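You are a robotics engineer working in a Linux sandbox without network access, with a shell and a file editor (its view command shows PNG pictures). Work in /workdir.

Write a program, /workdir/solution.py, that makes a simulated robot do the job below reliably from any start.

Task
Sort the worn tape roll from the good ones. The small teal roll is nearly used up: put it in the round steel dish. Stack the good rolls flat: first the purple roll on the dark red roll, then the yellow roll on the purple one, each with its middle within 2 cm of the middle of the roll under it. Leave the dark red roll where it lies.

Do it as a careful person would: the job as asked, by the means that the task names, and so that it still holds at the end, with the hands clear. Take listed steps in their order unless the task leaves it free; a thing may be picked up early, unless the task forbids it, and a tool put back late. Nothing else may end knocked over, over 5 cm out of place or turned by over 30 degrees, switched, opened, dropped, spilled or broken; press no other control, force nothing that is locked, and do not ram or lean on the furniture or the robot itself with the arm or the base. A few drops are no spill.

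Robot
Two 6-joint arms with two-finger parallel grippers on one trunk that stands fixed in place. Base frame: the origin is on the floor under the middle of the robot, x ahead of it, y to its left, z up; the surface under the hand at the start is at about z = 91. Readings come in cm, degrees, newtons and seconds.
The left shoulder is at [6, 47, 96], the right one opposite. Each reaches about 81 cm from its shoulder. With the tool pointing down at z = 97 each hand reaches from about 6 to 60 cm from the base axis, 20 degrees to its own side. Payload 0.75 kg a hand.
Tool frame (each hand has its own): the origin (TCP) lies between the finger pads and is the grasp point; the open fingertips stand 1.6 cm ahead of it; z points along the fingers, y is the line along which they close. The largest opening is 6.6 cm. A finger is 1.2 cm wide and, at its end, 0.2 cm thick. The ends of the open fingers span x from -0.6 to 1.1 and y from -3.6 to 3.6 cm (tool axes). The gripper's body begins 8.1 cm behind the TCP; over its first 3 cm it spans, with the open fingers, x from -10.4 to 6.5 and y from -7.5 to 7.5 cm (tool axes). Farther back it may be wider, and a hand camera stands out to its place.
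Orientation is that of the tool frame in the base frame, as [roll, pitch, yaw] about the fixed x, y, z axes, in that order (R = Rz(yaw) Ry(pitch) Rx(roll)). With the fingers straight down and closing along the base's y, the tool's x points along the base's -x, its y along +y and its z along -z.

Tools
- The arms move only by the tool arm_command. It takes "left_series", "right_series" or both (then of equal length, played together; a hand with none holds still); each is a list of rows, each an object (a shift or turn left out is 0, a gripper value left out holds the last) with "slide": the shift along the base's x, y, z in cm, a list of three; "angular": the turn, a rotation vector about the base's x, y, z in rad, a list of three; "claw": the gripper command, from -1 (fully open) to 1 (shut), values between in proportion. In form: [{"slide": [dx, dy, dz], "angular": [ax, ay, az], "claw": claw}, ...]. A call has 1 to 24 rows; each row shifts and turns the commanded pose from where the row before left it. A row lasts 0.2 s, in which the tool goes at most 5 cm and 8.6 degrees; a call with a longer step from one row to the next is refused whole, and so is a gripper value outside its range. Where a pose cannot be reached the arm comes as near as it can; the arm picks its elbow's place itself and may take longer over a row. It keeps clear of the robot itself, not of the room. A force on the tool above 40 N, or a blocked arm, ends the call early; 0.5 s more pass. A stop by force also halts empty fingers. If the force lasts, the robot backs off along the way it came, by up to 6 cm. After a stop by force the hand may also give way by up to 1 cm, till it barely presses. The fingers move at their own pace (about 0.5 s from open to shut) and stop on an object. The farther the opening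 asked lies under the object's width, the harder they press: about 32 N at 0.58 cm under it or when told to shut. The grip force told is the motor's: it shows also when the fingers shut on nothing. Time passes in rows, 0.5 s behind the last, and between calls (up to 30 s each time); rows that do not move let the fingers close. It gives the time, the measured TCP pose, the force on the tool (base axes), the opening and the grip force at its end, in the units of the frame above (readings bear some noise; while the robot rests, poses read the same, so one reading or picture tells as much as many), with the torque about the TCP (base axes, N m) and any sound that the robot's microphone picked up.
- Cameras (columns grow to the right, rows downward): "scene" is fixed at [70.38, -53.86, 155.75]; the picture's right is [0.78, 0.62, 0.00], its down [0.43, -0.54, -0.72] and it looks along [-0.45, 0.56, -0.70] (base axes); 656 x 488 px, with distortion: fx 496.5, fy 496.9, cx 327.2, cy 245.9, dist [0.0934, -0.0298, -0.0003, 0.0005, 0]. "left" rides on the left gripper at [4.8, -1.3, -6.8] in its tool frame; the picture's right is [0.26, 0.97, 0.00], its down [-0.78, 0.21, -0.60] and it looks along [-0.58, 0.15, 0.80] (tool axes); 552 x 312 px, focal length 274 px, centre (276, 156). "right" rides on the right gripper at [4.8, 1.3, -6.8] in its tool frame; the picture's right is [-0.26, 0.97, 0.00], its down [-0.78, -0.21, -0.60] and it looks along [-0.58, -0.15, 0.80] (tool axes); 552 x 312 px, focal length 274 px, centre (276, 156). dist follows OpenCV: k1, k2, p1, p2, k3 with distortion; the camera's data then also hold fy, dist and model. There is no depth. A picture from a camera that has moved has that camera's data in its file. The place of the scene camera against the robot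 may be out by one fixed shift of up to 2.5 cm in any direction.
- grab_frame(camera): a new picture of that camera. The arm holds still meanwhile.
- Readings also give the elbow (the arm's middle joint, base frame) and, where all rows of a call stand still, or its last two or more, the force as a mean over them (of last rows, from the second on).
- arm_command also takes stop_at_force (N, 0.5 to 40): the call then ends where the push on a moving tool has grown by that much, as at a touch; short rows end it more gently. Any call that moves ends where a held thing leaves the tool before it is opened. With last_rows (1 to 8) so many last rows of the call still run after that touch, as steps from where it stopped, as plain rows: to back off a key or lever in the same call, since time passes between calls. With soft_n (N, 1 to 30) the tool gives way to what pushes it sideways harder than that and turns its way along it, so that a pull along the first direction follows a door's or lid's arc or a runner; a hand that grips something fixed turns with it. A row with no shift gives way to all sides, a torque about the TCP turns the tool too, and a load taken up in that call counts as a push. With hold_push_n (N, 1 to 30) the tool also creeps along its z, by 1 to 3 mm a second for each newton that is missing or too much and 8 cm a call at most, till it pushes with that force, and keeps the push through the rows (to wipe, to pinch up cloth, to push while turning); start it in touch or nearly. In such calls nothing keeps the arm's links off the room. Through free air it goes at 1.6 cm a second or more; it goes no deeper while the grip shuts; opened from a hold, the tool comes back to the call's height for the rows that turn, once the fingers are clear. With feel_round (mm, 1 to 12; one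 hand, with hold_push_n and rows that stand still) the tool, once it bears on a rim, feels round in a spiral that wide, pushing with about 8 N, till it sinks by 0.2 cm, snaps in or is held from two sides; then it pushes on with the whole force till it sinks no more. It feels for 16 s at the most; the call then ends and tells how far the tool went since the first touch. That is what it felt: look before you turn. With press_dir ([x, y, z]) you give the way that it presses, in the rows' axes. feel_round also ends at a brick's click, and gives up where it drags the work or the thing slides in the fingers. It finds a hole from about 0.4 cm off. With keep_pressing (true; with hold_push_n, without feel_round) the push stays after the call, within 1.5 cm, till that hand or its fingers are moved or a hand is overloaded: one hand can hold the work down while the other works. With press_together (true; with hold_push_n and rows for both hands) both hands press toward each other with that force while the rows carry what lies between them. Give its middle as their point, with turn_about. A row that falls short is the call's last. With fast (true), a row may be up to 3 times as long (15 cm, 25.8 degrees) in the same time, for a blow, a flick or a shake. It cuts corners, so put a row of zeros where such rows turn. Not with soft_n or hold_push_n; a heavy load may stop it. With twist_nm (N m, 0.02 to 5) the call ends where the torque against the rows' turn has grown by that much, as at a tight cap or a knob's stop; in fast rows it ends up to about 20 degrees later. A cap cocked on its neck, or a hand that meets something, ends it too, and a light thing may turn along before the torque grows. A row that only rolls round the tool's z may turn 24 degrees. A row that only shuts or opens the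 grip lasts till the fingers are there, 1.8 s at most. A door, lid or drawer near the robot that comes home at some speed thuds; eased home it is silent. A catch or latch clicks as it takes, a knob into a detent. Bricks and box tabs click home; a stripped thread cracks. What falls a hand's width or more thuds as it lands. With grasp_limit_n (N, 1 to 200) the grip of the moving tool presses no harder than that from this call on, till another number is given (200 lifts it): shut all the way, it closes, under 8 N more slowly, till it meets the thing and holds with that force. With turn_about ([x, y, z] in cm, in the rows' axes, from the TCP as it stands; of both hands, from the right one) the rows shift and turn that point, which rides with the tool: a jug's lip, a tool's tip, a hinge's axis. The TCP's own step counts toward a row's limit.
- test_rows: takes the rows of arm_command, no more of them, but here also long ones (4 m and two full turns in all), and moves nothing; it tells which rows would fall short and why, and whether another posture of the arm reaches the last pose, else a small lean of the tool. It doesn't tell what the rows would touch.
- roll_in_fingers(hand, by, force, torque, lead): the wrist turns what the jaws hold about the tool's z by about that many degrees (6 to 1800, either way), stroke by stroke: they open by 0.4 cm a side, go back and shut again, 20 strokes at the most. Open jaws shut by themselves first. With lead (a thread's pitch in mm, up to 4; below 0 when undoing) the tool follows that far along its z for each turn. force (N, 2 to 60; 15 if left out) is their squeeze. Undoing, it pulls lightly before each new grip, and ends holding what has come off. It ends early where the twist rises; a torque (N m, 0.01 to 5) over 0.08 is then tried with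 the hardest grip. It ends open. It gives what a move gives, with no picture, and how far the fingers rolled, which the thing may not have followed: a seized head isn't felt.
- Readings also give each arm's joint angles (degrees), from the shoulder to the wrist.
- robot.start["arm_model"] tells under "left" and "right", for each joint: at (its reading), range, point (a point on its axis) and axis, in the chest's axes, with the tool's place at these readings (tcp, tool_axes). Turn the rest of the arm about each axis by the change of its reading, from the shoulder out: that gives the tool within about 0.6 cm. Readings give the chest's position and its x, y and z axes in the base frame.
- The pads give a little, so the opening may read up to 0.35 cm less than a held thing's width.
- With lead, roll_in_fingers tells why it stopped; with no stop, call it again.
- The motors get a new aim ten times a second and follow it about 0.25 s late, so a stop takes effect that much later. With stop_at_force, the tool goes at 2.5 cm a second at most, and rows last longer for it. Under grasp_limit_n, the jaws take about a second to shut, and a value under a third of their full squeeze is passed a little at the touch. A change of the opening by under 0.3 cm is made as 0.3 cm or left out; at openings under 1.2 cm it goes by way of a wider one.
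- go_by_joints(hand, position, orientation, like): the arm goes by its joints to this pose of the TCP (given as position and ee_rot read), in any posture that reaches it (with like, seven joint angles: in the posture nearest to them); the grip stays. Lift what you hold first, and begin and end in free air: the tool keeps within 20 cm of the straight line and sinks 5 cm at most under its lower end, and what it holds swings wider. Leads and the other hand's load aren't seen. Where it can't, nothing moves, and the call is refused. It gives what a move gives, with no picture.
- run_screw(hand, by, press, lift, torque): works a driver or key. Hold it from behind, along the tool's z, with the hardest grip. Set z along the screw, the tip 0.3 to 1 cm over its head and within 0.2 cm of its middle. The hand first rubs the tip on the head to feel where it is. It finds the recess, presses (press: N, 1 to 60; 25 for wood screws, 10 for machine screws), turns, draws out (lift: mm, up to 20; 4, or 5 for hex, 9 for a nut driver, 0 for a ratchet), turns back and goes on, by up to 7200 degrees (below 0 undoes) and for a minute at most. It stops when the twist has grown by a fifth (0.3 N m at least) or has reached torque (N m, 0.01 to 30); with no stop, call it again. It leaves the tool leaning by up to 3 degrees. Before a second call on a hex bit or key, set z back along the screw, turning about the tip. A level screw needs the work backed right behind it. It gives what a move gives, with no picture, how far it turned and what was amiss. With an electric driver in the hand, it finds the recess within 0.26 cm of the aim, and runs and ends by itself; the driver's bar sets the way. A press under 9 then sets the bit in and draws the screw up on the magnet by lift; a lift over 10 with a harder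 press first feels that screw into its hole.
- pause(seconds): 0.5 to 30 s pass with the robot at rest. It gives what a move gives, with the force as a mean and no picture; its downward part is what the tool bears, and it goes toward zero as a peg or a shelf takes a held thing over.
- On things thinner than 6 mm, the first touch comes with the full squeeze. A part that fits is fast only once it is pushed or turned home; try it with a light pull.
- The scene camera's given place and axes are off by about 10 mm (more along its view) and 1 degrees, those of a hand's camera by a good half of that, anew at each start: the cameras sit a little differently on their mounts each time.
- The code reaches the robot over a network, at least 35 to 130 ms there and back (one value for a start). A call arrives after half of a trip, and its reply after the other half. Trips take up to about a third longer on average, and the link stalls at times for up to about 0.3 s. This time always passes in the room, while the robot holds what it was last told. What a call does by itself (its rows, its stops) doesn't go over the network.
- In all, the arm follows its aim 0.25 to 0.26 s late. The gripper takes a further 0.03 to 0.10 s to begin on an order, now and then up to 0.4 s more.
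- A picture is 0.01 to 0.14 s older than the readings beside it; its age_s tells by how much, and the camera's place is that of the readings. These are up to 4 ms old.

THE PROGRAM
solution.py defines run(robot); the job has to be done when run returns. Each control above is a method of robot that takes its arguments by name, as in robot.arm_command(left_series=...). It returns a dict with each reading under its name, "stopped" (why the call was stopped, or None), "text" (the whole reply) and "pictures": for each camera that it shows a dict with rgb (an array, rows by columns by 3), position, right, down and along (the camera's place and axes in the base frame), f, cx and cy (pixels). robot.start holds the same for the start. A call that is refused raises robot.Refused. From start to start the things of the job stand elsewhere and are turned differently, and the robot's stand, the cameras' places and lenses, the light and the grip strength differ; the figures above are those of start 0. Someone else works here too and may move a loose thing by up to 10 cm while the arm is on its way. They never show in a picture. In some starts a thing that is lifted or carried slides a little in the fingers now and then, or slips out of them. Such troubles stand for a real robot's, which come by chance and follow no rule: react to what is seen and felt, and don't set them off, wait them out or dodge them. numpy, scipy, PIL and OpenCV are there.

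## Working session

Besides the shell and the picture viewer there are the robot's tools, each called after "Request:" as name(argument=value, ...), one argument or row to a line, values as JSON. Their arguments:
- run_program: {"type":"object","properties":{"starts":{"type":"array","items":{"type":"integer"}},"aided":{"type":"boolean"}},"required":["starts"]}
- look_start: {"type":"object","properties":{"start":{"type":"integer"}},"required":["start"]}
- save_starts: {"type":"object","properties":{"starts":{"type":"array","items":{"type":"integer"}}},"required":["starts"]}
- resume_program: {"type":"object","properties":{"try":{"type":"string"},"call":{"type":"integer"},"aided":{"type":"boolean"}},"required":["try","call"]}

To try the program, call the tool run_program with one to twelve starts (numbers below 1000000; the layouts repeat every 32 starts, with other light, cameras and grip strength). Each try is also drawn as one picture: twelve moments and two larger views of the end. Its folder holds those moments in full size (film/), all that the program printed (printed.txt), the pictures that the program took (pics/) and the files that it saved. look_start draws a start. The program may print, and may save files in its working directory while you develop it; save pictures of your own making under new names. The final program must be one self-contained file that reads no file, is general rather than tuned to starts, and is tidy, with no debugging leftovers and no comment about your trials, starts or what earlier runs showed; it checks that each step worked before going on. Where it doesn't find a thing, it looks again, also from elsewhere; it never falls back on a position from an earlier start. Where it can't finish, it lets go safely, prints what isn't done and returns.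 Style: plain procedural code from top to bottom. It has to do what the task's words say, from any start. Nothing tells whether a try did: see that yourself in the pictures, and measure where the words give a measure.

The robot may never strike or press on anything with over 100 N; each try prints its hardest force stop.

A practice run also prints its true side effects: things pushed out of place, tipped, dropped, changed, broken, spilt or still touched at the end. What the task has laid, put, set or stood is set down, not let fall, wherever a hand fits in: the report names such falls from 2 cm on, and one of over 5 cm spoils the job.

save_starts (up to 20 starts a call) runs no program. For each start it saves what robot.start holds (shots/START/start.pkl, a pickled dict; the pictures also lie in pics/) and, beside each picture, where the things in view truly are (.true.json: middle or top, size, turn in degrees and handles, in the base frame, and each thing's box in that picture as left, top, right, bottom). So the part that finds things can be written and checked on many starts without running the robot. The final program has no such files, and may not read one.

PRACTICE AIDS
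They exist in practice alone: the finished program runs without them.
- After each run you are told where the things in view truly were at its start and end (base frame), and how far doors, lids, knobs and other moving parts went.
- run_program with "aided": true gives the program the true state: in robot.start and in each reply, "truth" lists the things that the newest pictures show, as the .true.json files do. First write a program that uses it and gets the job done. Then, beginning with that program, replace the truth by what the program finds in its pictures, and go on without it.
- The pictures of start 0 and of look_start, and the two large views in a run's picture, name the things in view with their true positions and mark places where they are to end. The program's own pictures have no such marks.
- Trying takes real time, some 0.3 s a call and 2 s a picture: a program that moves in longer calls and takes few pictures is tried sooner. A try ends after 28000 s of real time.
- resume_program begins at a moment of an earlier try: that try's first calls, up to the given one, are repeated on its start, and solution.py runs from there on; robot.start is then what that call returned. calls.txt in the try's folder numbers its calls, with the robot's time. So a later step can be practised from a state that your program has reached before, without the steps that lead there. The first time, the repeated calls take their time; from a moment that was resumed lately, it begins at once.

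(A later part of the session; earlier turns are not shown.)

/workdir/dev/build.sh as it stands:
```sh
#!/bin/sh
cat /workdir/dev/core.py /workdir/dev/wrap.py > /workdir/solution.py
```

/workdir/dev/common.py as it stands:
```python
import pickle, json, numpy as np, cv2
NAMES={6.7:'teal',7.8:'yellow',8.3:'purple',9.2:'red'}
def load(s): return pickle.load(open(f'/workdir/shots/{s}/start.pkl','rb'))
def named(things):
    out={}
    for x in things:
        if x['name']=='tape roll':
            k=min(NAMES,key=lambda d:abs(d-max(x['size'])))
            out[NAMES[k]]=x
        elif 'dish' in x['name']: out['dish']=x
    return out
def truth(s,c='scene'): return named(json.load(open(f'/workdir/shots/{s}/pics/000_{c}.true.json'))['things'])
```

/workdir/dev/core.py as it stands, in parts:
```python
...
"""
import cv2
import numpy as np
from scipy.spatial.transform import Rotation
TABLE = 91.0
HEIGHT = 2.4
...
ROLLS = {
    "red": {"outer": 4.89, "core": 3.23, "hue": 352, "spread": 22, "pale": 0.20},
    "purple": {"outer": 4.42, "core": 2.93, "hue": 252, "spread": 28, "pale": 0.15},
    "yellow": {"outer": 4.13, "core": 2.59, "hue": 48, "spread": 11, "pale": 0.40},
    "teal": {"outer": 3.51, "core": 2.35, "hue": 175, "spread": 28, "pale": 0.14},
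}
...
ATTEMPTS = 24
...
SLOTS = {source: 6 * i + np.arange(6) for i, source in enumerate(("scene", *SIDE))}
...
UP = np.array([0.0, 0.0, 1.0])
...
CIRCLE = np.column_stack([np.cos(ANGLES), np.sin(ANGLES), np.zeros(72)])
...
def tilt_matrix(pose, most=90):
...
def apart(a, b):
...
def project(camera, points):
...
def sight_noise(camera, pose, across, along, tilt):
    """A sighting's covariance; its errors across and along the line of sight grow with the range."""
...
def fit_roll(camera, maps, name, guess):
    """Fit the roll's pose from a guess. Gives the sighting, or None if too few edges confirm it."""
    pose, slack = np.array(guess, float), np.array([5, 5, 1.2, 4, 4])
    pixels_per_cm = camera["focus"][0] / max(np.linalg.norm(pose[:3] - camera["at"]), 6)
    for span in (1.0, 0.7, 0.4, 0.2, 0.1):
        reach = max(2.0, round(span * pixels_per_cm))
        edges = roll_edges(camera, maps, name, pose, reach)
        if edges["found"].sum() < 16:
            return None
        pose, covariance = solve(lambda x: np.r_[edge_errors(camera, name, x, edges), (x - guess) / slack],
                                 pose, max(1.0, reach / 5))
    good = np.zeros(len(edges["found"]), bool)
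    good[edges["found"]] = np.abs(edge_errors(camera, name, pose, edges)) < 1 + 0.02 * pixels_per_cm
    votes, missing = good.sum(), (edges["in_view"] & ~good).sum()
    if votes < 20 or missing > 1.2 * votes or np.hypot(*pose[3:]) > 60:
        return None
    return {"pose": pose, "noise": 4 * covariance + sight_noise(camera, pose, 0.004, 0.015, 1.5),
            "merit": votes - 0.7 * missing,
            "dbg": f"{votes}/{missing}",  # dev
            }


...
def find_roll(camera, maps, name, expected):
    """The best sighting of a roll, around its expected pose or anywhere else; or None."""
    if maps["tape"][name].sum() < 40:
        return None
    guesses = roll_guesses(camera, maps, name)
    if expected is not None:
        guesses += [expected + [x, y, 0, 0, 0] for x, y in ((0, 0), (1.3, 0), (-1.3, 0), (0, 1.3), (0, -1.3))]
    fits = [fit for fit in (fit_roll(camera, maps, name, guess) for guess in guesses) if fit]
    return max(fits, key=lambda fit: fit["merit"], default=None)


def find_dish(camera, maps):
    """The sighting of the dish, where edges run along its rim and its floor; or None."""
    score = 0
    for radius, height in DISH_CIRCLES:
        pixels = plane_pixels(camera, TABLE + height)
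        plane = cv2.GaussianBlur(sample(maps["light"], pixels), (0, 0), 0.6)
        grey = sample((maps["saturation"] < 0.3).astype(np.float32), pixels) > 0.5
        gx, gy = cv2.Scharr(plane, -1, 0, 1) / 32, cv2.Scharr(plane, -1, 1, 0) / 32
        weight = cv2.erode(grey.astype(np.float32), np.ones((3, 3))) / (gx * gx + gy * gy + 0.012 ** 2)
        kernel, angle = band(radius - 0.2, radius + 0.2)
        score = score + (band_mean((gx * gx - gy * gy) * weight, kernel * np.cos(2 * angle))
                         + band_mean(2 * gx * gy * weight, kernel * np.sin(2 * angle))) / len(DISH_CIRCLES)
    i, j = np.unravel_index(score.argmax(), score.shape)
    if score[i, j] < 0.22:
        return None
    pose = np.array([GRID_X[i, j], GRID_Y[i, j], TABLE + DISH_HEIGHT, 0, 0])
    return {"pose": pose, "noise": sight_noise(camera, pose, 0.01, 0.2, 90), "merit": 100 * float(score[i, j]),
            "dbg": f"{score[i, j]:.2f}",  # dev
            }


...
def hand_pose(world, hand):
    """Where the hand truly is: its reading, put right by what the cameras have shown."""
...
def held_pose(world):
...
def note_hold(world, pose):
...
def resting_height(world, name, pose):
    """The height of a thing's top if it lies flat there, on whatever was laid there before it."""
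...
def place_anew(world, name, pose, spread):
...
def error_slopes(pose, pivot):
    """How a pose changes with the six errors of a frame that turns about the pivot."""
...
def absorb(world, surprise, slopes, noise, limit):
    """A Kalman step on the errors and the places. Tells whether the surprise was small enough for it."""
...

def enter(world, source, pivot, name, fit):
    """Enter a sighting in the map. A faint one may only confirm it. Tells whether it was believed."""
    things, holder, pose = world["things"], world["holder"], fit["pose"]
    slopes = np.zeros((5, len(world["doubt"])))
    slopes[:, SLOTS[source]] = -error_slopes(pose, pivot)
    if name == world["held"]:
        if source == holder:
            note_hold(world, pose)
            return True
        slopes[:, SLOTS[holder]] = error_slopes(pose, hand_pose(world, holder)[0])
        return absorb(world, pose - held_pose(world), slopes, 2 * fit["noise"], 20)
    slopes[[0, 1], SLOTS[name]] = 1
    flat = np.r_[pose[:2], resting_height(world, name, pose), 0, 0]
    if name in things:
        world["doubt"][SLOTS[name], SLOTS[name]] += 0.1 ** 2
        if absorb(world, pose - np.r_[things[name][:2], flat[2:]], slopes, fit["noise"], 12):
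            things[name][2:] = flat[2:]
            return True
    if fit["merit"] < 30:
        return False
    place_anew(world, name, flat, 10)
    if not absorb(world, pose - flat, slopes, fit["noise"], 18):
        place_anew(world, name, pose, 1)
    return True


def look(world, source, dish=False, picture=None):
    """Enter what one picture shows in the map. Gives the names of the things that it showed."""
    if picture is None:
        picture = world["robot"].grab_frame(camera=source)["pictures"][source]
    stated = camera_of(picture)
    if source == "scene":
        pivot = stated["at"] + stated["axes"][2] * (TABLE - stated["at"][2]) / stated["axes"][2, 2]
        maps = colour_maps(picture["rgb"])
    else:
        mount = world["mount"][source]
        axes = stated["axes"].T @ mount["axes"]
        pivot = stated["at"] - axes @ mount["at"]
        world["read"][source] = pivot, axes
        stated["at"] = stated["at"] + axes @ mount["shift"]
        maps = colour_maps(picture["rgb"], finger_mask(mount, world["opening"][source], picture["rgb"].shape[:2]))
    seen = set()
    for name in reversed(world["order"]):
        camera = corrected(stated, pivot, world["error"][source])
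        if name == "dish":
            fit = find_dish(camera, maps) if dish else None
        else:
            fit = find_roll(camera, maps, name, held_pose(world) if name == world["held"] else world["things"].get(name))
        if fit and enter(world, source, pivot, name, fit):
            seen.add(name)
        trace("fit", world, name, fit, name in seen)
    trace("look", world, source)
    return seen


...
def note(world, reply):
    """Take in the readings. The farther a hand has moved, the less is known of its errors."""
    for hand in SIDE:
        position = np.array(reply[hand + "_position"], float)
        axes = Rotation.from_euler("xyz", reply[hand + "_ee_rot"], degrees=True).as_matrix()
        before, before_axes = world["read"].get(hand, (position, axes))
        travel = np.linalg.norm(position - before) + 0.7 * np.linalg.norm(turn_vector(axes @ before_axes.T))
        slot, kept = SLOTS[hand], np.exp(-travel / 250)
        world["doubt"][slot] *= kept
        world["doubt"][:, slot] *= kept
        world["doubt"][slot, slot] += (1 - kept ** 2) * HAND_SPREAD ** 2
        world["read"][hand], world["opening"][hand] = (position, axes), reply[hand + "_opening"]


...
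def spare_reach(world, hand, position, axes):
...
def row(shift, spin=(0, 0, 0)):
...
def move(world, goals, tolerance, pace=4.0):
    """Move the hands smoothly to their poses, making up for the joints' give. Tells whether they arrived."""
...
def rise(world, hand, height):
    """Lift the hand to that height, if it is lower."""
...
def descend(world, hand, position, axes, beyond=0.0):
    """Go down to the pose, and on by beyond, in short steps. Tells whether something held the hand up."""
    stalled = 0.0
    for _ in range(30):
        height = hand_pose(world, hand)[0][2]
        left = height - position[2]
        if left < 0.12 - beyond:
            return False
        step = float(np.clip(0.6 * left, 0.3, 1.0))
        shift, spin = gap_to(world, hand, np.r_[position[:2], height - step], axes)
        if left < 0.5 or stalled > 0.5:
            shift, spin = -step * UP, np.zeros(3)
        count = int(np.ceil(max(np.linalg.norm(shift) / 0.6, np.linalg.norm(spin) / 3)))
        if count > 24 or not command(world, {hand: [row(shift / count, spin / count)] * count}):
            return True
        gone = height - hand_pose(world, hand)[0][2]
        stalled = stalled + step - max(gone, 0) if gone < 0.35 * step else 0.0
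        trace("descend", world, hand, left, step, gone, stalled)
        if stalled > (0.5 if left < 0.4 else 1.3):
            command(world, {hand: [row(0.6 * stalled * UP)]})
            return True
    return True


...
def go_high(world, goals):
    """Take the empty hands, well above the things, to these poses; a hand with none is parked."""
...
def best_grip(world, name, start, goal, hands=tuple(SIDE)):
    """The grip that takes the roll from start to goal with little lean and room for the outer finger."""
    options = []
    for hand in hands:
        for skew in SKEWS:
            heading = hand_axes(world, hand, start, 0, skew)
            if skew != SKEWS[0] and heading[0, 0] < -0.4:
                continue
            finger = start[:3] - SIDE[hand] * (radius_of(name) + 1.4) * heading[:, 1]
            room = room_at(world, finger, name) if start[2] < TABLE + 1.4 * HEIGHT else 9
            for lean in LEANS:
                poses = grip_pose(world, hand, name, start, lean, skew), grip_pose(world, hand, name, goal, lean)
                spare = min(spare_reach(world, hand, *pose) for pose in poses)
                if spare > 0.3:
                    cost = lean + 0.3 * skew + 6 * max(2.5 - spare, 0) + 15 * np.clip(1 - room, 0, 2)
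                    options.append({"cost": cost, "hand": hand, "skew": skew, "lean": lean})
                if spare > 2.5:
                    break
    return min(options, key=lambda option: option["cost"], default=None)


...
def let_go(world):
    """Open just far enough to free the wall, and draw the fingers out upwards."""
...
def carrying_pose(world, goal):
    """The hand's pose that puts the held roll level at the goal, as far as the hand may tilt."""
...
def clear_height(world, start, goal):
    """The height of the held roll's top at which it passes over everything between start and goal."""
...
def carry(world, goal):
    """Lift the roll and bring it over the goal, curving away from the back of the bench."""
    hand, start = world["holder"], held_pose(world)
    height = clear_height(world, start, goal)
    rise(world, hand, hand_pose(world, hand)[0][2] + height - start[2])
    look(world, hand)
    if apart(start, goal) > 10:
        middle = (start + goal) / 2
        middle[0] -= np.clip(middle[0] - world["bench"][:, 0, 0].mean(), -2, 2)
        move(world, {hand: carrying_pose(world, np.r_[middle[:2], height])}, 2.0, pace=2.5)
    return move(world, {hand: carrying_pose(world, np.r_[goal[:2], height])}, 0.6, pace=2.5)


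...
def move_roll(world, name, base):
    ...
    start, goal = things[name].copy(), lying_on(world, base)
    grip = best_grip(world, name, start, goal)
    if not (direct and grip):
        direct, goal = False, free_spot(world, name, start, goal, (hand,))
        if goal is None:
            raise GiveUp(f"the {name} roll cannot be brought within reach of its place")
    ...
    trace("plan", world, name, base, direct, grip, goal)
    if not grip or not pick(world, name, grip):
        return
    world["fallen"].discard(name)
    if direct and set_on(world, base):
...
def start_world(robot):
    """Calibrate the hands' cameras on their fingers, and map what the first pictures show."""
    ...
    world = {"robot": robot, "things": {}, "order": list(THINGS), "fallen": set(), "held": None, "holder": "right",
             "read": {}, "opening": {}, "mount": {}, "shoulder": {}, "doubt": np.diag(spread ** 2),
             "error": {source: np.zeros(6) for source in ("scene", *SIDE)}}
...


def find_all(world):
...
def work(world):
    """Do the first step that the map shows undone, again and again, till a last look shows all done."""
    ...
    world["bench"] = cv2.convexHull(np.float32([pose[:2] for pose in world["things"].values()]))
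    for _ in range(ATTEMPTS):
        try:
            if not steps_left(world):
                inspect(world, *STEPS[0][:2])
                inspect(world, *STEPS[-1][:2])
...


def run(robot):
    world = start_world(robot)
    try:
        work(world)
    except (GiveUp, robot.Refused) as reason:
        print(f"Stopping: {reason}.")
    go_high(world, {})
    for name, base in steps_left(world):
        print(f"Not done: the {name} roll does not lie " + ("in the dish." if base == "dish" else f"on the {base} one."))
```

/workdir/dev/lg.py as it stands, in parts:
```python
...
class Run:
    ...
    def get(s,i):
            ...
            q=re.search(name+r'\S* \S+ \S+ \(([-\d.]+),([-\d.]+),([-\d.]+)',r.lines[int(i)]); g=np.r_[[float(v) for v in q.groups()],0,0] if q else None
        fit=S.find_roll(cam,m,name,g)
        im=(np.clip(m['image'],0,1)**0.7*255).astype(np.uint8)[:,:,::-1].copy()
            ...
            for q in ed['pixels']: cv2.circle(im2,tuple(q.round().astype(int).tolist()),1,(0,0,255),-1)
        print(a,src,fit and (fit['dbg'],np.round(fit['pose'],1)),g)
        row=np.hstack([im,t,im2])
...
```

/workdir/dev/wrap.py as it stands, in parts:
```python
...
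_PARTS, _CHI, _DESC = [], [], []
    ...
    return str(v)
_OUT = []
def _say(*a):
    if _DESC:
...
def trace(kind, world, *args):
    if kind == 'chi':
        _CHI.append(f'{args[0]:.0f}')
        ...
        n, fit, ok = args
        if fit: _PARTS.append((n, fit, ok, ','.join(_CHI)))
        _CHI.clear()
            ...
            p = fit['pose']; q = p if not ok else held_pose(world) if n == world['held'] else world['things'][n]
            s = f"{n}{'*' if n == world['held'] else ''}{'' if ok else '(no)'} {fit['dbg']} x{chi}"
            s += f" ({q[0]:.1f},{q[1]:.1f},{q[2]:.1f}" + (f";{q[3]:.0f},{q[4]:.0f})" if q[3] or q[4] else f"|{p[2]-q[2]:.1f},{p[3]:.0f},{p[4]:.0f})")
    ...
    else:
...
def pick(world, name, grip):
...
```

```bash
cd /workdir/dev && cp core.py core_v2.py && python3 - <<'EOF'
s=open('core.py').read()
def rep(a,b,n=1):
    global s
    assert s.count(a)==n,(a,s.count(a))
    s=s.replace(a,b)
rep('"outer": 4.13, "core": 2.59','"outer": 4.14, "core": 2.73')
rep('''    return {"pose": pose, "noise": 4 * covariance + sight_noise(camera, pose, 0.004, 0.015, 1.5),
            "merit": votes - 0.7 * missing,
            "dbg": f"{votes}/{missing}",  # dev
            }
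''','''    noise = 4 * covariance + sight_noise(camera, pose, 0.004, 0.015, 1.5)
    trace("votes", pose, votes, missing)
    return {"pose": pose, "noise": noise, "merit": votes - 0.7 * missing, "clear": votes - 2 * missing >= 25}
''')
rep('''    """The best sighting of a roll, around its expected pose or anywhere else; or None."""
    if maps["tape"][name].sum() < 40:
        return None
''','''    """The sightings of a roll, around its expected pose or anywhere else, the best first."""
    if maps["tape"][name].sum() < 40:
        return []
''')
rep('''    return max(fits, key=lambda fit: fit["merit"], default=None)
''','''    return sorted(fits, key=lambda fit: -fit["merit"])


def hide_behind(camera, maps, name, pose):
    """Mark what a roll covers, its core and its hole included, as hidden for the other rolls."""
    mask = np.zeros(maps["light"].shape, np.float32)
    rim = pose[:3] + ROLLS[name]["outer"] * CIRCLE @ tilt_matrix(pose).T
    pixels = project(camera, np.vstack([rim, rim - HEIGHT * tilt_matrix(pose)[:, 2]]))
    cv2.fillConvexPoly(mask, cv2.convexHull(np.clip(pixels, -9999, 9999).round().astype(np.int32)), 1)
    for other, tape in maps["tape"].items():
        maps["hidden"][other] = np.maximum(maps["hidden"][other], mask * (1 - tape))
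''')
rep('''    """The sighting of the dish, where edges run along its rim and its floor; or None."""''',
'''    """The sighting of the dish, where edges run along its rim and its floor, in a list."""''')
rep('''    if score[i, j] < 0.22:
        return None
''','''    if score[i, j] < 0.22:
        return []
''')
rep('''    return {"pose": pose, "noise": sight_noise(camera, pose, 0.01, 0.2, 90), "merit": 100 * float(score[i, j]),
            "dbg": f"{score[i, j]:.2f}",  # dev
            }
''','''    noise = sight_noise(camera, pose, 0.01, 0.2, 90)
    trace("votes", pose, round(100 * score[i, j]), 0)
    return [{"pose": pose, "noise": noise, "merit": score[i, j], "clear": score[i, j] > 0.3}]
''')
a=s.index('def enter('); b=s.index('def look(')
s=s[:a]+'''def sight_slopes(world, source, pivot, name, pose):
    """How a sighting changes with the camera's errors and with the thing's place, or its holder's errors."""
    slopes = np.zeros((5, len(world["doubt"])))
    slopes[:, SLOTS[source]] = -error_slopes(pose, pivot)
    if name == world["held"]:
        slopes[:, SLOTS[world["holder"]]] = error_slopes(pose, hand_pose(world, world["holder"])[0])
    else:
        slopes[[0, 1], SLOTS[name]] = 1
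    return slopes


def confirm(world, source, pivot, name, fit):
    """Refine the map by a sighting that agrees with it. Tells whether it does."""
    things, pose = world["things"], fit["pose"]
    slopes = sight_slopes(world, source, pivot, name, pose)
    if name == world["held"]:
        if source != world["holder"]:
            return absorb(world, pose - held_pose(world), slopes, 2 * fit["noise"], 20)
        if apart(pose, held_pose(world)) > 4:
            return False
        note_hold(world, pose)
        return True
    if name not in things:
        return False
    flat = np.r_[things[name][:2], resting_height(world, name, pose), 0, 0]
    if not absorb(world, pose - flat, slopes, fit["noise"], 12):
        return False
    things[name][2:] = flat[2:]
    return True


def enter(world, source, pivot, name, fits):
    """Enter a thing's sightings in the map; only a clear one may contradict it. Gives the believed one."""
    world["doubt"][SLOTS[name], SLOTS[name]] += 0.1 ** 2
    for fit in fits:
        if fit["merit"] > 0.5 * fits[0]["merit"] and confirm(world, source, pivot, name, fit):
            return fit
    fit = next((fit for fit in fits if fit["clear"]), None)
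    if fit is None or name == world["held"]:
        return None
    pose = fit["pose"]
    flat = np.r_[pose[:2], resting_height(world, name, pose), 0, 0]
    place_anew(world, name, flat, 10)
    if not absorb(world, pose - flat, sight_slopes(world, source, pivot, name, pose), fit["noise"], 18):
        place_anew(world, name, pose, 1)
    return fit


'''+s[b:]
rep('''            fit = find_dish(camera, maps) if dish else None
        else:
            fit = find_roll(camera, maps, name, held_pose(world) if name == world["held"] else world["things"].get(name))
        if fit and enter(world, source, pivot, name, fit):
            seen.add(name)
        trace("fit", world, name, fit, name in seen)
''','''            fits = find_dish(camera, maps) if dish else []
        else:
            expected = held_pose(world) if name == world["held"] else world["things"].get(name)
            fits = find_roll(camera, maps, name, expected)
        fit = enter(world, source, pivot, name, fits)
        if fit:
            seen.add(name)
            if name != "dish":
                hide_behind(camera, maps, name, fit["pose"])
        trace("fit", world, name, fit or (fits and fits[0]), name in seen)
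''')
rep('''        world["read"][hand], world["opening"][hand] = (position, axes), reply[hand + "_opening"]
''','''        world["read"][hand] = position, axes
        world["opening"][hand], world["push"][hand] = reply[hand + "_opening"], reply[hand + "_wrist_force"][2]
''')
rep('''"read": {}, "opening": {}, "mount": {}''','''"missed": [], "read": {}, "opening": {}, "push": {}, "mount": {}''')
rep('''        if stalled > (0.5 if left < 0.4 else 1.3):
''','''        if stalled > (2.4 if world["push"][hand] < 9 else 0.5 if left < 0.4 else 1.3):
''')
rep('''row(0.6 * stalled * UP)''','''row(0.6 * min(stalled, 1.5) * UP)''')
rep('''                    cost = lean + 0.3 * skew + 6 * max(2.5 - spare, 0) + 15 * np.clip(1 - room, 0, 2)
''','''                    cost = (lean + 0.3 * skew + 6 * max(2.5 - spare, 0) + 15 * np.clip(1 - room, 0, 2)
                            + 6 * world["missed"].count((name, hand, skew)))
''')
rep('''    if not grip or not pick(world, name, grip):
        return
''','''    if not grip:
        return
    if not pick(world, name, grip):
        world["missed"].append((name, hand, grip["skew"]))
        return
''')
rep('''    height = clear_height(world, start, goal)
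    rise(world, hand, hand_pose(world, hand)[0][2] + height - start[2])
    look(world, hand)
''','''    height = clear_height(world, start, goal)
    sag = np.clip(5.5 - spare_reach(world, hand, *hand_pose(world, hand)), 0, 1.8)
    rise(world, hand, hand_pose(world, hand)[0][2] + height + sag - start[2])
    look(world, hand)
''')
rep('''        move(world, {hand: carrying_pose(world, np.r_[middle[:2], height])}, 2.0, pace=2.5)
''','''        move(world, {hand: carrying_pose(world, np.r_[middle[:2], height + sag])}, 1.2, pace=2.5)
''')
open('core.py','w').write(s)

w=open('wrap.py').read()
w=w.replace('''    if kind == 'chi':''','''    if kind == 'votes':
        _VOTES[world.tobytes()] = f'{args[0]}/{args[1]}'
    elif kind == 'chi':''')
w=w.replace("_OUT = []","_OUT = []\n_VOTES = {}")
w=w.replace("{fit['dbg']}","{_VOTES.get(fit['pose'].tobytes())}")
w=w.replace("if fit: _PARTS.append((n, fit, ok, ','.join(_CHI)))","if fit: _PARTS.append((n, fit, ok, ','.join(_CHI[:1] + _CHI[1:][-1:])))")
open('wrap.py','w').write(w)
l=open('lg.py').read()
l=l.replace("fit=S.find_roll(cam,m,name,g)","fit=(S.find_roll(cam,m,name,g) or [None])[0]").replace("fit['dbg']","S._VOTES[fit['pose'].tobytes()]")
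open('lg.py','w').write(l)
EOF
./build.sh; python3 t_start.py
```

```text
0 1.2s teal:0.8 purple:0.8 yellow:NONE red:0.8 dish:0.9 | scene t:119/16 y(no):97/43 p:109/4 r:134/1 d:69/0
1 1.4s teal:0.5 purple:0.3 yellow:0.6 red:0.6 dish:0.3 | scene t:84/21 p:105/13 r:88/13 d:65/0
2 1.5s teal:0.9 purple:0.7 yellow:0.7 red:0.9 dish:2.5 | scene t:128/12 y:138/0 p:123/0 r:125/6 d:70/0
3 1.4s teal:0.8 purple:0.7 yellow:0.8 red:0.8 dish:0.6 | scene y:113/28 r(no):89/33 d:67/0
4 1.1s teal:0.7 purple:0.4 yellow:0.7 red:0.6 dish:1.0 | scene t:125/12 y:133/10 p:121/13 r:130/11 d:84/0
5 1.4s teal:0.2 purple:0.2 yellow:0.2 red:0.5 dish:0.5 | scene t:134/0 y:122/12 p:126/4 r:113/0 d:69/0
6 1.6s teal:0.5 purple:0.6 yellow:1.1 red:0.7 dish:0.7 | scene t:132/0 y:124/17 p:126/4 r:128/1 d:66/0
7 1.2s teal:0.2 purple:0.0 yellow:0.2 red:0.3 dish:0.3 | scene t:135/2 y:113/7 p:133/3 r:139/3 d:72/0
8 1.5s teal:0.5 purple:0.5 yellow:0.5 red:0.6 dish:0.7 | scene t:127/2 y:115/19 p:125/12 r:112/21 d:82/0
9 1.4s teal:0.5 purple:0.7 yellow:0.9 red:0.7 dish:0.9 | scene y:118/25 p(no):99/42 r:94/31 d:54/0
10 1.3s teal:0.7 purple:0.8 yellow:1.4 red:0.7 dish:0.7 | scene t:125/11 p:132/7 r:134/2 d:61/0
11 1.3s teal:0.1 purple:0.1 yellow:0.3 red:0.1 dish:2.3 | scene t:121/8 y(no):68/72 p:107/21 r(no):95/43 d:60/0
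12 1.3s teal:0.7 purple:NONE yellow:0.5 red:0.5 dish:0.6 | scene t:111/16 y:103/27 r(no):93/44 d:76/0
13 1.4s teal:0.6 purple:0.5 yellow:0.3 red:0.4 dish:0.9 | scene t:135/0 y:124/20 p:129/1 r:129/4 d:65/0
14 1.3s teal:0.3 purple:0.2 yellow:0.4 red:0.2 dish:0.3 | scene t:144/0 y:143/0 p:144/0 r:144/0 d:48/0
15 1.2s teal:0.5 purple:0.4 yellow:0.6 red:NONE dish:0.2 | scene t:109/19 r(no):77/47 d:67/0
16 1.4s teal:0.6 purple:0.5 yellow:0.5 red:NONE dish:1.0 | scene y(no):89/42 p:127/15 r(no):58/68 d:85/0
17 1.4s teal:0.8 purple:0.5 yellow:0.5 red:0.6 dish:1.1 | scene t:104/17 y(no):91/45 p(no):61/61 r:92/28 d:74/0
18 1.3s teal:0.8 purple:0.9 yellow:0.9 red:1.0 dish:1.0 | scene t:101/25 y:97/36 r(no):77/44 d:68/0
19 1.3s teal:0.3 purple:0.2 yellow:0.4 red:0.1 dish:0.2 | scene t:108/30 y:111/23 p:130/10 r:114/10 d:86/0
20 1.3s teal:1.2 purple:0.9 yellow:0.7 red:1.4 dish:4.0 | scene t:98/20 d:61/0
21 1.4s teal:0.5 purple:0.4 yellow:0.6 red:0.5 dish:0.4 | scene t:106/13 y:118/17 p:116/6 r:114/12 d:65/0
22 1.5s teal:0.4 purple:0.4 yellow:0.8 red:0.5 dish:0.8 | scene t:128/6 y:116/28 p:128/1 r:130/1 d:63/0
23 1.4s teal:0.4 purple:0.6 yellow:0.8 red:0.3 dish:0.2 | scene t(no):81/49 y(no):99/42 p:119/10 r:114/20 d:54/0
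24 1.6s teal:0.3 purple:0.2 yellow:0.5 red:0.5 dish:0.7 | scene t:125/8 y:120/14 p:124/14 r:110/21 d:85/0
25 1.4s teal:1.2 purple:0.6 yellow:0.6 red:0.9 dish:1.2 | scene t:103/26 y:126/11 p:129/7 r:118/20 d:74/0
26 1.4s teal:1.0 purple:0.4 yellow:0.4 red:0.5 dish:0.8 | scene t:104/17 y(no):103/40 p:84/8 r:124/0 d:43/0
27 1.5s teal:0.6 purple:0.6 yellow:0.8 red:0.8 dish:1.1 | scene t:122/6 y:110/27 p:126/3 r:117/1 d:66/0
28 1.4s teal:0.2 purple:0.2 yellow:0.4 red:0.2 dish:0.5 | scene t:116/21 y:133/10 p:133/6 r:132/7 d:55/0
29 1.5s teal:0.2 purple:0.2 yellow:0.1 red:0.2 dish:0.6 | scene t:132/1 y:123/17 p:122/2 r:127/1 d:69/0
30 1.4s teal:1.1 purple:1.0 yellow:1.1 red:1.1 dish:1.2 | scene t:121/15 y:131/7 p:131/9 r:99/30 d:54/0
31 1.5s teal:0.7 purple:0.7 yellow:0.7 red:0.9 dish:0.9 | scene t:128/2 y:102/26 p:126/4 r(no):93/35 d:68/0
```

```bash
cd /workdir && grep -ohE "(teal|yellow|purple|red)(\(no\))? [0-9]+/[0-9]+ x[0-9,]* \([^)]*;[^)]*\) d\([^)]*\)" runs/007_start*/trace.txt | awk '{split($2,a,"/"); if (a[1]-0.7*a[2]>15) print}' | head -50
```

```text
yellow 46/21 x60,58 (54.6,-22.8,90.6;-12,11) d(0.1,-1.9,-2.8)
teal 59/28 x60,59 (53.3,5.2,99.2;-9,-5) d(-1.3,-7.4,4.4)
red(no) 39/25 x130 (50.0,10.2,87.4;5,6) d(3.4,0.6,-6.0)
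teal(no) 27/5 x44 (46.7,21.4,99.8;-1,-9) d(-0.2,-7.0,5.0)
yellow(no) 41/18 x21 (42.1,-1.6,93.4;4,-11) d(-0.2,0.1,0.0)
yellow(no) 39/15 x19 (42.2,-1.6,93.4;4,-10) d(-0.1,0.1,-0.0)
yellow(no) 42/18 x20 (42.2,-1.6,93.4;4,-10) d(-0.1,0.1,0.0)
```

```bash
cd /workdir/dev && python3 - <<'EOF'
s=open('core.py').read()
def rep(a,b,n=1):
    global s
    assert s.count(a)==n,(a,s.count(a))
    s=s.replace(a,b)
rep('''    trace("votes", pose, votes, missing)
    return {"pose": pose, "noise": noise, "merit": votes - 0.7 * missing, "clear": votes - 2 * missing >= 25}
''','''    merit = votes - 0.7 * missing
    trace("votes", pose, votes, missing)
    return {"pose": pose, "noise": noise, "merit": merit, "clear": merit > 55 or votes - 2 * missing > 25}
''')
rep('''"merit": score[i, j], "clear"''','''"merit": 100 * score[i, j], "clear"''')
rep('''    fit = next((fit for fit in fits if fit["clear"]), None)
    if fit is None or name == world["held"]:
        return None
    pose = fit["pose"]
    flat = np.r_[pose[:2], resting_height(world, name, pose), 0, 0]
    place_anew(world, name, flat, 10)
    if not absorb(world, pose - flat, sight_slopes(world, source, pivot, name, pose), fit["noise"], 18):
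        place_anew(world, name, pose, 1)
    return fit
''','''    for fit in fits:
        if name != world["held"] and (fit["clear"] or fit["merit"] > 30 and name not in world["things"]):
            pose = fit["pose"]
            flat = np.r_[pose[:2], resting_height(world, name, pose), 0, 0]
            place_anew(world, name, flat, 10)
            if absorb(world, pose - flat, sight_slopes(world, source, pivot, name, pose), fit["noise"], 18):
                return fit
            if fit["clear"]:
                place_anew(world, name, pose, 1)
                return fit
            del world["things"][name]
    return None
''')
rep('''    for _ in range(ATTEMPTS):
        try:
''','''    for _ in range(ATTEMPTS):
        try:
            find_all(world)
''')
rep('''def run(robot):
    world = start_world(robot)
    try:
        work(world)
    except (GiveUp, robot.Refused) as reason:
        print(f"Stopping: {reason}.")
    go_high(world, {})
''','''def put_down(world):
    """Lower the held roll where it is till something bears it, and let it go."""
    position, axes = hand_pose(world, world["holder"])
    with suppress(Slipped):
        descend(world, world["holder"], position + (TABLE + HEIGHT - held_pose(world)[2]) * UP, axes, beyond=1.0)
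    let_go(world)


def run(robot):
    world = start_world(robot)
    try:
        work(world)
    except (GiveUp, robot.Refused) as reason:
        print(f"Stopping: {reason}.")
        if world["held"]:
            put_down(world)
    go_high(world, {})
''')
rep('''import cv2
import numpy''','''from contextlib import suppress

import cv2
import numpy''')
open('core.py','w').write(s)
EOF
./build.sh; python3 t_start.py | grep -E "NONE|!|no\)"
```

```text
11 2.2s teal:0.1 purple:0.1 yellow:0.2 red:0.1 dish:0.4 | scene t:121/8 y(no):68/72 p:107/21 r:95/43 d:60/0
12 1.9s teal:0.8 purple:NONE yellow:0.5 red:0.6 dish:0.7 | scene t:111/16 y:103/27 r:93/44 d:76/0
16 2.1s teal:0.7 purple:0.5 yellow:0.4 red:NONE dish:1.2 | scene y:89/42 p:126/16 r(no):59/67 d:84/0
17 2.1s teal:0.8 purple:0.5 yellow:0.5 red:0.6 dish:1.1 | scene t:104/17 y:91/45 p(no):61/61 r:94/26 d:74/0
```

Request:
run_program(
  starts=[3,6,7,8,9,10,11,12],
  aided=true,
)

```text
start 3: the program ran to its end; ended at 174 s after 140 calls; force stops 0; side effects: none; picture: runs/008_start3/film.png
truly, at the start (base frame, cm): tape roll middle [29.8, 5.6, 92.2], turned -19.0 degrees; steel parts dish middle [38.9, 22.7, 93.1], turned -81.0 degrees; tape roll middle [32.9, -11.1, 92.2], turned -147.0 degrees; tape roll middle [46.0, -8.3, 92.2], turned -88.0 degrees; tape roll middle [46.0, -22.0, 92.2], turned -90.0 degrees; 19 mm wrench middle [36.7, -34.5, 91.4], turned -46.0 degrees; 13 mm wrench middle [32.7, -38.9, 91.4], turned -68.0 degrees; drill bit case lid middle [64.5, -3.5, 103.2], turned to -0.0 degrees (shut 0.0, open 105.0); second drawer middle [46.1, -3.9, 75.7], slid to 0.0 (shut 0.0, open 42.0); drill bit case middle [64.5, -3.5, 96.9], turned -88.0 degrees; basket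 middle [64.5, -3.5, 96.2], turned -88.0 degrees
truly, at the end (base frame, cm): tape roll middle [40.1, 22.9, 93.6], turned 2.0 degrees; steel parts dish middle [38.9, 22.7, 93.1], turned -81.0 degrees; tape roll middle [46.0, -8.4, 94.6], turned -155.0 degrees; tape roll middle [46.0, -8.3, 92.2], turned -88.0 degrees; tape roll middle [46.0, -8.1, 97.0], turned -75.0 degrees; 13 mm wrench middle [32.7, -38.9, 91.4], turned -68.0 degrees; 19 mm wrench middle [36.7, -34.5, 91.4], turned -46.0 degrees; work lamp middle [39.3, -60.8, 96.4], turned -66.0 degrees; tool box lid middle [62.7, -38.5, 101.1], turned to -0.0 degrees (shut 0.0, open 105.0); tool box middle [62.8, -38.5, 95.6], turned -68.0 degrees; 22 mm wrench middle [43.6, -75.2, 92.9], turned -16.0 degrees
truly, parts that move: drill bit case lid turns from 0 (shut) to 105 (open) degrees: -0 at the start, -0 to -0 on the way, -0 at the end; second drawer slides from 0 (shut) to 420 (open) mm: 0 at the start, 0 to 0 on the way, 0 at the end; tool box lid turns from 0 (shut) to 105 (open) degrees: -0 at the start, -0 to -0 on the way, -0 at the end; first drawer slides from 0 (shut) to 420 (open) mm: 0 at the start, 0 to 0 on the way, 0 at the end
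picks 3 searches 0 moved 0 stops 0 notes 0

start 6: the program ran to its end; ended at 169 s after 143 calls; force stops 0; side effects: none; picture: runs/008_start6/film.png
truly, at the start (base frame, cm): tape roll middle [31.5, -0.8, 92.2], turned -91.0 degrees; steel parts dish middle [36.7, 15.6, 93.1], turned -152.0 degrees; tape roll middle [32.2, -12.6, 92.2], turned 159.0 degrees; tape roll middle [45.0, -8.0, 92.2], turned -90.0 degrees; tape roll middle [43.7, -29.0, 92.2], turned 7.0 degrees; 19 mm wrench middle [36.7, -34.6, 91.4], turned -46.0 degrees; 13 mm wrench middle [32.7, -38.9, 91.4], turned -68.0 degrees; drill bit case lid middle [64.5, -3.5, 103.2], turned to -0.0 degrees (shut 0.0, open 105.0); second drawer middle [46.1, -3.9, 75.7], slid to 0.0 (shut 0.0, open 42.0); drill bit case middle [64.5, -3.5, 96.9], turned -88.0 degrees; basket middle [64.5, -3.5, 96.2], turned -88.0 degrees; tool box lid middle [62.7, -38.6, 101.1], turned to -0.0 degrees (shut 0.0, open 105.0); sanding block middle [65.5, -37.0, 103.5], turned -66.0 degrees; tool box middle [62.8, -38.5, 95.6], turned -68.0 degrees
truly, at the end (base frame, cm): tape roll middle [37.4, 15.4, 93.6], turned -77.0 degrees; steel parts dish middle [36.7, 15.6, 93.1], turned -152.0 degrees; tape roll middle [45.2, -7.9, 94.6], turned 155.0 degrees; tape roll middle [45.0, -8.0, 92.2], turned -90.0 degrees; tape roll middle [45.3, -7.6, 97.0], turned 29.0 degrees; 13 mm wrench middle [32.7, -38.9, 91.4], turned -68.0 degrees; 19 mm wrench middle [36.7, -34.6, 91.4], turned -46.0 degrees; tool box lid middle [62.7, -38.6, 101.1], turned to -0.0 degrees (shut 0.0, open 105.0); work lamp middle [39.3, -60.8, 96.4], turned -66.0 degrees; sanding block middle [65.5, -37.0, 103.5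], turned -66.0 degrees
truly, parts that move: drill bit case lid turns from 0 (shut) to 105 (open) degrees: -0 at the start, -0 to -0 on the way, -0 at the end; second drawer slides from 0 (shut) to 420 (open) mm: 0 at the start, 0 to 0 on the way, 0 at the end; tool box lid turns from 0 (shut) to 105 (open) degrees: -0 at the start, -0 to -0 on the way, -0 at the end; first drawer slides from 0 (shut) to 420 (open) mm: 0 at the start, 0 to 0 on the way, 0 at the end
picks 3 searches 0 moved 0 stops 0 notes 0

start 7: the program ran to its end; ended at 168 s after 139 calls; force stops 0; side effects: none; picture: runs/008_start7/film.png
truly, at the start (base frame, cm): tape roll middle [33.5, -3.0, 92.2], turned -26.0 degrees; steel parts dish middle [36.4, 18.5, 93.1], turned -67.0 degrees; tape roll middle [33.1, -15.5, 92.2], turned 148.0 degrees; tape roll middle [45.0, -13.0, 92.2], turned -90.0 degrees; tape roll middle [44.1, -31.2, 92.2], turned -90.0 degrees; 19 mm wrench middle [36.7, -39.6, 91.4], turned -46.0 degrees; 13 mm wrench middle [32.7, -43.9, 91.4], turned -68.0 degrees; tool box lid middle [62.7, -43.6, 101.1], turned to -0.0 degrees (shut 0.0, open 105.0); sanding block middle [65.5, -42.0, 103.5], turned -66.0 degrees; tool box middle [62.8, -43.5, 95.6], turned -68.0 degrees; drill bit case lid middle [64.5, -8.5, 103.2], turned to -0.0 degrees (shut 0.0, open 105.0); drill bit case middle [64.5, -8.5, 96.9], turned -88.0 degrees; basket middle [64.5, -8.5, 96.2], turned -88.0 degrees; work lamp middle [39.3, -65.8, 96.4], turned -66.0 degrees; second drawer middle [46.1, -8.9, 75.7], slid to 0.0 (shut 0.0, open 42.0)
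truly, at the end (base frame, cm): tape roll middle [37.5, 18.8, 93.6], turned -9.0 degrees; steel parts dish middle [36.4, 18.5, 93.1], turned -66.0 degrees; tape roll middle [45.0, -13.0, 94.6], turned 146.0 degrees; tape roll middle [45.0, -13.0, 92.2], turned -90.0 degrees; tape roll middle [45.1, -13.0, 97.0], turned -65.0 degrees; 19 mm wrench middle [36.7, -39.6, 91.4], turned -46.0 degrees; 13 mm wrench middle [32.7, -43.9, 91.4], turned -68.0 degrees; tool box lid middle [62.7, -43.6, 101.1], turned to -0.0 degrees (shut 0.0, open 105.0); sanding block middle [65.5, -42.0, 103.5], turned -66.0 degrees; lamp button middle [40.3, -68.5, 99.9], slid to -0.0 (shut 0.0, open 0.2); work lamp middle [39.3, -65.8, 96.4], turned -66.0 degrees; tool box middle [62.8, -43.5, 95.6], turned -68.0 degrees; first drawer middle [46.1, 38.4, 75.7], slid to 0.0 (shut 0.0, open 42.0); drill bit case lid middle [64.5, -8.5, 103.2], turned to -0.0 degrees (shut 0.0, open 105.0)
truly, parts that move: tool box lid turns from 0 (shut) to 105 (open) degrees: -0 at the start, -0 to -0 on the way, -0 at the end; drill bit case lid turns from 0 (shut) to 105 (open) degrees: -0 at the start, -0 to -0 on the way, -0 at the end; second drawer slides from 0 (shut) to 420 (open) mm: 0 at the start, 0 to 0 on the way, 0 at the end; first drawer slides from 0 (shut) to 420 (open) mm: 0 at the start, 0 to 0 on the way, 0 at the end; lamp button slides from 0 (shut) to 2 (open) mm: -0 at the start, -0 to -0 on the way, -0 at the end
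picks 3 searches 0 moved 0 stops 0 notes 0

start 8: the program ran to its end; ended at 164 s after 138 calls; force stops 0; side effects: none; picture: runs/008_start8/film.png
truly, at the start (base frame, cm): tape roll middle [37.6, -2.9, 92.2], turned 23.0 degrees; steel parts dish middle [38.4, 14.4, 93.1], turned -161.0 degrees; tape roll middle [37.5, -19.5, 92.2], turned -126.0 degrees; tape roll middle [50.0, -13.0, 92.2], turned -90.0 degrees; tape roll middle [51.0, -27.0, 92.2], turned -90.0 degrees; 19 mm wrench middle [41.7, -39.5, 91.4], turned -46.0 degrees; 13 mm wrench middle [37.7, -43.9, 91.4], turned -68.0 degrees; second drawer middle [51.1, -8.9, 75.7], slid to 0.0 (shut 0.0, open 42.0); drill bit case lid middle [69.5, -8.5, 103.2], turned to -0.0 degrees (shut 0.0, open 105.0)
truly, at the end (base frame, cm): tape roll middle [39.5, 14.7, 93.6], turned 36.0 degrees; steel parts dish middle [38.4, 14.4, 93.1], turned -161.0 degrees; tape roll middle [50.3, -13.0, 94.6], turned -124.0 degrees; tape roll middle [50.0, -13.0, 92.2], turned -90.0 degrees; tape roll middle [50.4, -13.1, 97.0], turned -74.0 degrees; 19 mm wrench middle [41.7, -39.5, 91.4], turned -46.0 degrees; 13 mm wrench middle [37.7, -43.9, 91.4], turned -68.0 degrees; lamp button middle [45.3, -68.5, 99.9], slid to -0.0 (shut 0.0, open 0.2); work lamp middle [44.3, -65.8, 96.4], turned -66.0 degrees; tool box lid middle [67.7, -43.5, 101.1], turned to -0.0 degrees (shut 0.0, open 105.0); sanding block middle [70.5, -42.0, 103.5], turned -66.0 degrees; tool box middle [67.8, -43.5, 95.6], turned -68.0 degrees
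truly, parts that move: second drawer slides from 0 (shut) to 420 (open) mm: 0 at the start, 0 to 0 on the way, 0 at the end; drill bit case lid turns from 0 (shut) to 105 (open) degrees: -0 at the start, -0 to -0 on the way, -0 at the end; lamp button slides from 0 (shut) to 2 (open) mm: -0 at the start, -0 to -0 on the way, -0 at the end; tool box lid turns from 0 (shut) to 105 (open) degrees: -0 at the start, -0 to -0 on the way, -0 at the end; first drawer slides from 0 (shut) to 420 (open) mm: 0 at the start, 0 to 0 on the way, 0 at the end
picks 3 searches 0 moved 0 stops 0 notes 0

start 9: the program ran to its end; ended at 193 s after 156 calls; force stops 0; side effects: none; picture: runs/008_start9/film.png
truly, at the start (base frame, cm): tape roll middle [29.6, 3.6, 92.2], turned -18.0 degrees; steel parts dish middle [35.9, 27.7, 93.1], turned 71.0 degrees; tape roll middle [31.2, -11.7, 92.2], turned -43.0 degrees; tape roll middle [44.4, -2.2, 92.2], turned 98.0 degrees; tape roll middle [46.0, -17.0, 92.2], turned -90.0 degrees; 19 mm wrench middle [36.7, -29.6, 91.4], turned -46.0 degrees; 13 mm wrench middle [32.7, -33.9, 91.4], turned -68.0 degrees; drill bit case lid middle [64.5, 1.5, 103.2], turned to -0.0 degrees (shut 0.0, open 105.0); drill bit case middle [64.5, 1.5, 96.9], turned -88.0 degrees; basket middle [64.5, 1.5, 96.2], turned -88.0 degrees; second drawer middle [46.1, 1.1, 75.7], slid to 0.0 (shut 0.0, open 42.0); tool box lid middle [62.7, -33.6, 101.1], turned to -0.0 degrees (shut 0.0, open 105.0)
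truly, at the end (base frame, cm): tape roll middle [37.1, 28.1, 93.6], turned 11.0 degrees; steel parts dish middle [35.9, 27.7, 93.1], turned 71.0 degrees; tape roll middle [44.5, -2.2, 94.6], turned -43.0 degrees; tape roll middle [44.4, -2.2, 92.2], turned 98.0 degrees; tape roll middle [44.5, -2.0, 97.0], turned -70.0 degrees; 13 mm wrench middle [32.7, -33.9, 91.4], turned -68.0 degrees; 19 mm wrench middle [36.7, -29.6, 91.4], turned -46.0 degrees; lamp button middle [40.3, -58.5, 99.9], slid to -0.0 (shut 0.0, open 0.2); work lamp middle [39.3, -55.8, 96.4], turned -66.0 degrees; tool box lid middle [62.7, -33.6, 101.1], turned to -0.0 degrees (shut 0.0, open 105.0); tool box middle [62.8, -33.5, 95.6], turned -68.0 degrees; 22 mm wrench middle [43.6, -70.3, 92.9], turned -16.0 degrees; 19 mm wrench middle [42.5, -70.8, 92.4], turned 10.0 degrees; circuit tester middle [31.9, -76.4, 92.0], turned -57.0 degrees; 22 mm wrench middle [44.6, -73.3, 91.5], turned -14.0 degrees; 19 mm wrench middle [41.9, -75.4, 94.9], turned 4.0 degrees
truly, parts that move: drill bit case lid turns from 0 (shut) to 105 (open) degrees: -0 at the start, -0 to -0 on the way, -0 at the end; second drawer slides from 0 (shut) to 420 (open) mm: 0 at the start, 0 to 0 on the way, 0 at the end; tool box lid turns from 0 (shut) to 105 (open) degrees: -0 at the start, -0 to -0 on the way, -0 at the end; lamp button slides from 0 (shut) to 2 (open) mm: -0 at the start, -0 to -0 on the way, -0 at the end; first drawer slides from 0 (shut) to 420 (open) mm: 0 at the start, 0 to 0 on the way, 0 at the end
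The teal roll slipped out of the fingers.
picks 4 searches 0 moved 0 stops 1 notes 0

start 10: the program ran to its end; ended at 403 s after 357 calls; force stops 0; side effects: none; picture: runs/008_start10/film.png
truly, at the start (base frame, cm): tape roll middle [33.6, -2.1, 92.2], turned 4.0 degrees; steel parts dish middle [40.8, 15.3, 93.1], turned 158.0 degrees; tape roll middle [32.6, -16.3, 92.2], turned 39.0 degrees; tape roll middle [45.0, -8.0, 92.2], turned -90.0 degrees; tape roll middle [44.9, -25.0, 92.2], turned 176.0 degrees; 19 mm wrench middle [36.7, -34.5, 91.4], turned -46.0 degrees; 13 mm wrench middle [32.7, -38.9, 91.4], turned -68.0 degrees; tool box lid middle [62.7, -38.5, 101.1], turned to -0.0 degrees (shut 0.0, open 105.0); sanding block middle [65.5, -37.0, 103.5], turned -66.0 degrees; tool box middle [62.8, -38.5, 95.6], turned -68.0 degrees; drill bit case lid middle [64.5, -3.5, 103.2], turned to -0.0 degrees (shut 0.0, open 105.0); drill bit case middle [64.5, -3.5, 96.9], turned -88.0 degrees; second drawer middle [46.1, -3.9, 75.7], slid to 0.0 (shut 0.0, open 42.0); basket middle [64.5, -3.5, 96.2], turned -88.0 degrees; work lamp middle [39.3, -60.8, 96.4], turned -66.0 degrees
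truly, at the end (base frame, cm): tape roll middle [41.9, 15.5, 93.6], turned 17.0 degrees; steel parts dish middle [40.8, 15.3, 93.1], turned 158.0 degrees; tape roll middle [45.3, -8.1, 94.6], turned 44.0 degrees; tape roll middle [45.0, -8.0, 92.2], turned -90.0 degrees; tape roll middle [45.6, -7.7, 97.0], turned -154.0 degrees; 13 mm wrench middle [32.7, -38.9, 91.4], turned -68.0 degrees; 19 mm wrench middle [36.7, -34.5, 91.4], turned -46.0 degrees; lamp button middle [40.3, -63.5, 99.9], slid to -0.0 (shut 0.0, open 0.2); work lamp middle [39.3, -60.8, 96.4], turned -66.0 degrees; tool box lid middle [62.7, -38.5, 101.1], turned to -0.0 degrees (shut 0.0, open 105.0); sanding block middle [65.5, -37.0, 103.5], turned -66.0 degrees; tool box middle [62.8, -38.5, 95.6], turned -68.0 degrees; 22 mm wrench middle [43.6, -75.2, 92.9], turned -16.0 degrees
truly, parts that move: tool box lid turns from 0 (shut) to 105 (open) degrees: -0 at the start, -0 to -0 on the way, -0 at the end; drill bit case lid turns from 0 (shut) to 105 (open) degrees: -0 at the start, -0 to -0 on the way, -0 at the end; second drawer slides from 0 (shut) to 420 (open) mm: 0 at the start, 0 to 0 on the way, 0 at the end; first drawer slides from 0 (shut) to 420 (open) mm: 0 at the start, 0 to 0 on the way, 0 at the end; lamp button slides from 0 (shut) to 2 (open) mm: -0 at the start, -0 to -0 on the way, -0 at the end
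picks 8 searches 1 moved 2 stops 0 notes 0

start 11: the program ran to its end; ended at 168 s after 142 calls; force stops 0; side effects: none; picture: runs/008_start11/film.png
truly, at the start (base frame, cm): tape roll middle [37.1, 2.8, 92.2], turned 6.0 degrees; steel parts dish middle [36.1, 17.5, 93.1], turned -68.0 degrees; tape roll middle [29.6, -12.6, 92.2], turned 1.0 degrees; tape roll middle [45.0, -8.0, 92.2], turned -90.0 degrees; tape roll middle [42.8, -26.6, 92.2], turned -145.0 degrees; 19 mm wrench middle [36.7, -34.6, 91.4], turned -46.0 degrees; 13 mm wrench middle [32.7, -38.9, 91.4], turned -68.0 degrees; drill bit case lid middle [64.5, -3.5, 103.2], turned to -0.0 degrees (shut 0.0, open 105.0); tool box lid middle [62.7, -38.6, 101.1], turned to -0.0 degrees (shut 0.0, open 105.0); drill bit case middle [64.5, -3.5, 96.9], turned -88.0 degrees; basket middle [64.5, -3.5, 96.2], turned -88.0 degrees; tool box middle [62.8, -38.5, 95.6], turned -68.0 degrees
truly, at the end (base frame, cm): tape roll middle [37.0, 17.6, 93.6], turned 14.0 degrees; steel parts dish middle [36.1, 17.5, 93.1], turned -68.0 degrees; tape roll middle [45.1, -7.9, 94.6], turned -3.0 degrees; tape roll middle [45.0, -8.0, 92.2], turned -90.0 degrees; tape roll middle [45.2, -7.8, 97.0], turned -120.0 degrees; 13 mm wrench middle [32.7, -38.9, 91.4], turned -68.0 degrees; 19 mm wrench middle [36.7, -34.6, 91.4], turned -46.0 degrees; work lamp middle [39.3, -60.8, 96.4], turned -66.0 degrees; tool box lid middle [62.7, -38.6, 101.1], turned to -0.0 degrees (shut 0.0, open 105.0); tool box middle [62.8, -38.5, 95.6], turned -68.0 degrees
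truly, parts that move: drill bit case lid turns from 0 (shut) to 105 (open) degrees: -0 at the start, -0 to -0 on the way, -0 at the end; tool box lid turns from 0 (shut) to 105 (open) degrees: -0 at the start, -0 to -0 on the way, -0 at the end; first drawer slides from 0 (shut) to 420 (open) mm: 0 at the start, 0 to 0 on the way, 0 at the end; second drawer slides from 0 (shut) to 420 (open) mm: 0 at the start, 0 to 0 on the way, 0 at the end
picks 3 searches 0 moved 0 stops 0 notes 0

start 12: the program ran to its end; ended at 214 s after 184 calls; force stops 0; side effects: none; picture: runs/008_start12/film.png
truly, at the start (base frame, cm): tape roll middle [32.2, -1.0, 92.2], turned 43.0 degrees; steel parts dish middle [37.7, 17.8, 93.1], turned 65.0 degrees; tape roll middle [29.8, -16.8, 92.2], turned -80.0 degrees; tape roll middle [45.0, -8.0, 92.2], turned -90.0 degrees; tape roll middle [42.2, -28.2, 92.2], turned -172.0 degrees; 19 mm wrench middle [36.7, -34.5, 91.4], turned -46.0 degrees; 13 mm wrench middle [32.7, -38.9, 91.4], turned -68.0 degrees; tool box lid middle [62.7, -38.5, 101.1], turned to -0.0 degrees (shut 0.0, open 105.0); sanding block middle [65.5, -37.0, 103.5], turned -66.0 degrees; tool box middle [62.8, -38.5, 95.6], turned -68.0 degrees; drill bit case lid middle [64.5, -3.5, 103.2], turned to -0.0 degrees (shut 0.0, open 105.0); second drawer middle [46.1, -3.9, 75.7], slid to 0.0 (shut 0.0, open 42.0); drill bit case middle [64.5, -3.5, 96.9], turned -88.0 degrees; basket middle [64.5, -3.5, 96.2], turned -88.0 degrees; work lamp middle [39.3, -60.8, 96.4], turned -66.0 degrees
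truly, at the end (base frame, cm): tape roll middle [38.5, 17.6, 93.6], turned 41.0 degrees; steel parts dish middle [37.7, 17.8, 93.1], turned 65.0 degrees; tape roll middle [45.2, -8.1, 94.6], turned -82.0 degrees; tape roll middle [45.0, -8.0, 92.2], turned -90.0 degrees; tape roll middle [45.3, -7.7, 97.0], turned -158.0 degrees; 13 mm wrench middle [32.7, -38.9, 91.4], turned -68.0 degrees; 19 mm wrench middle [36.7, -34.5, 91.4], turned -46.0 degrees; work lamp middle [39.3, -60.8, 96.4], turned -66.0 degrees; tool box lid middle [62.7, -38.5, 101.1], turned to -0.0 degrees (shut 0.0, open 105.0); sanding block middle [65.5, -37.0, 103.5], turned -66.0 degrees; tool box middle [62.8, -38.5, 95.6], turned -68.0 degrees
truly, parts that move: tool box lid turns from 0 (shut) to 105 (open) degrees: -0 at the start, -0 to -0 on the way, -0 at the end; drill bit case lid turns from 0 (shut) to 105 (open) degrees: -0 at the start, -0 to -0 on the way, -0 at the end; second drawer slides from 0 (shut) to 420 (open) mm: 0 at the start, 0 to 0 on the way, 0 at the end; first drawer slides from 0 (shut) to 420 (open) mm: 0 at the start, 0 to 0 on the way, 0 at the end
picks 4 searches 1 moved 2 stops 0 notes 0
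```

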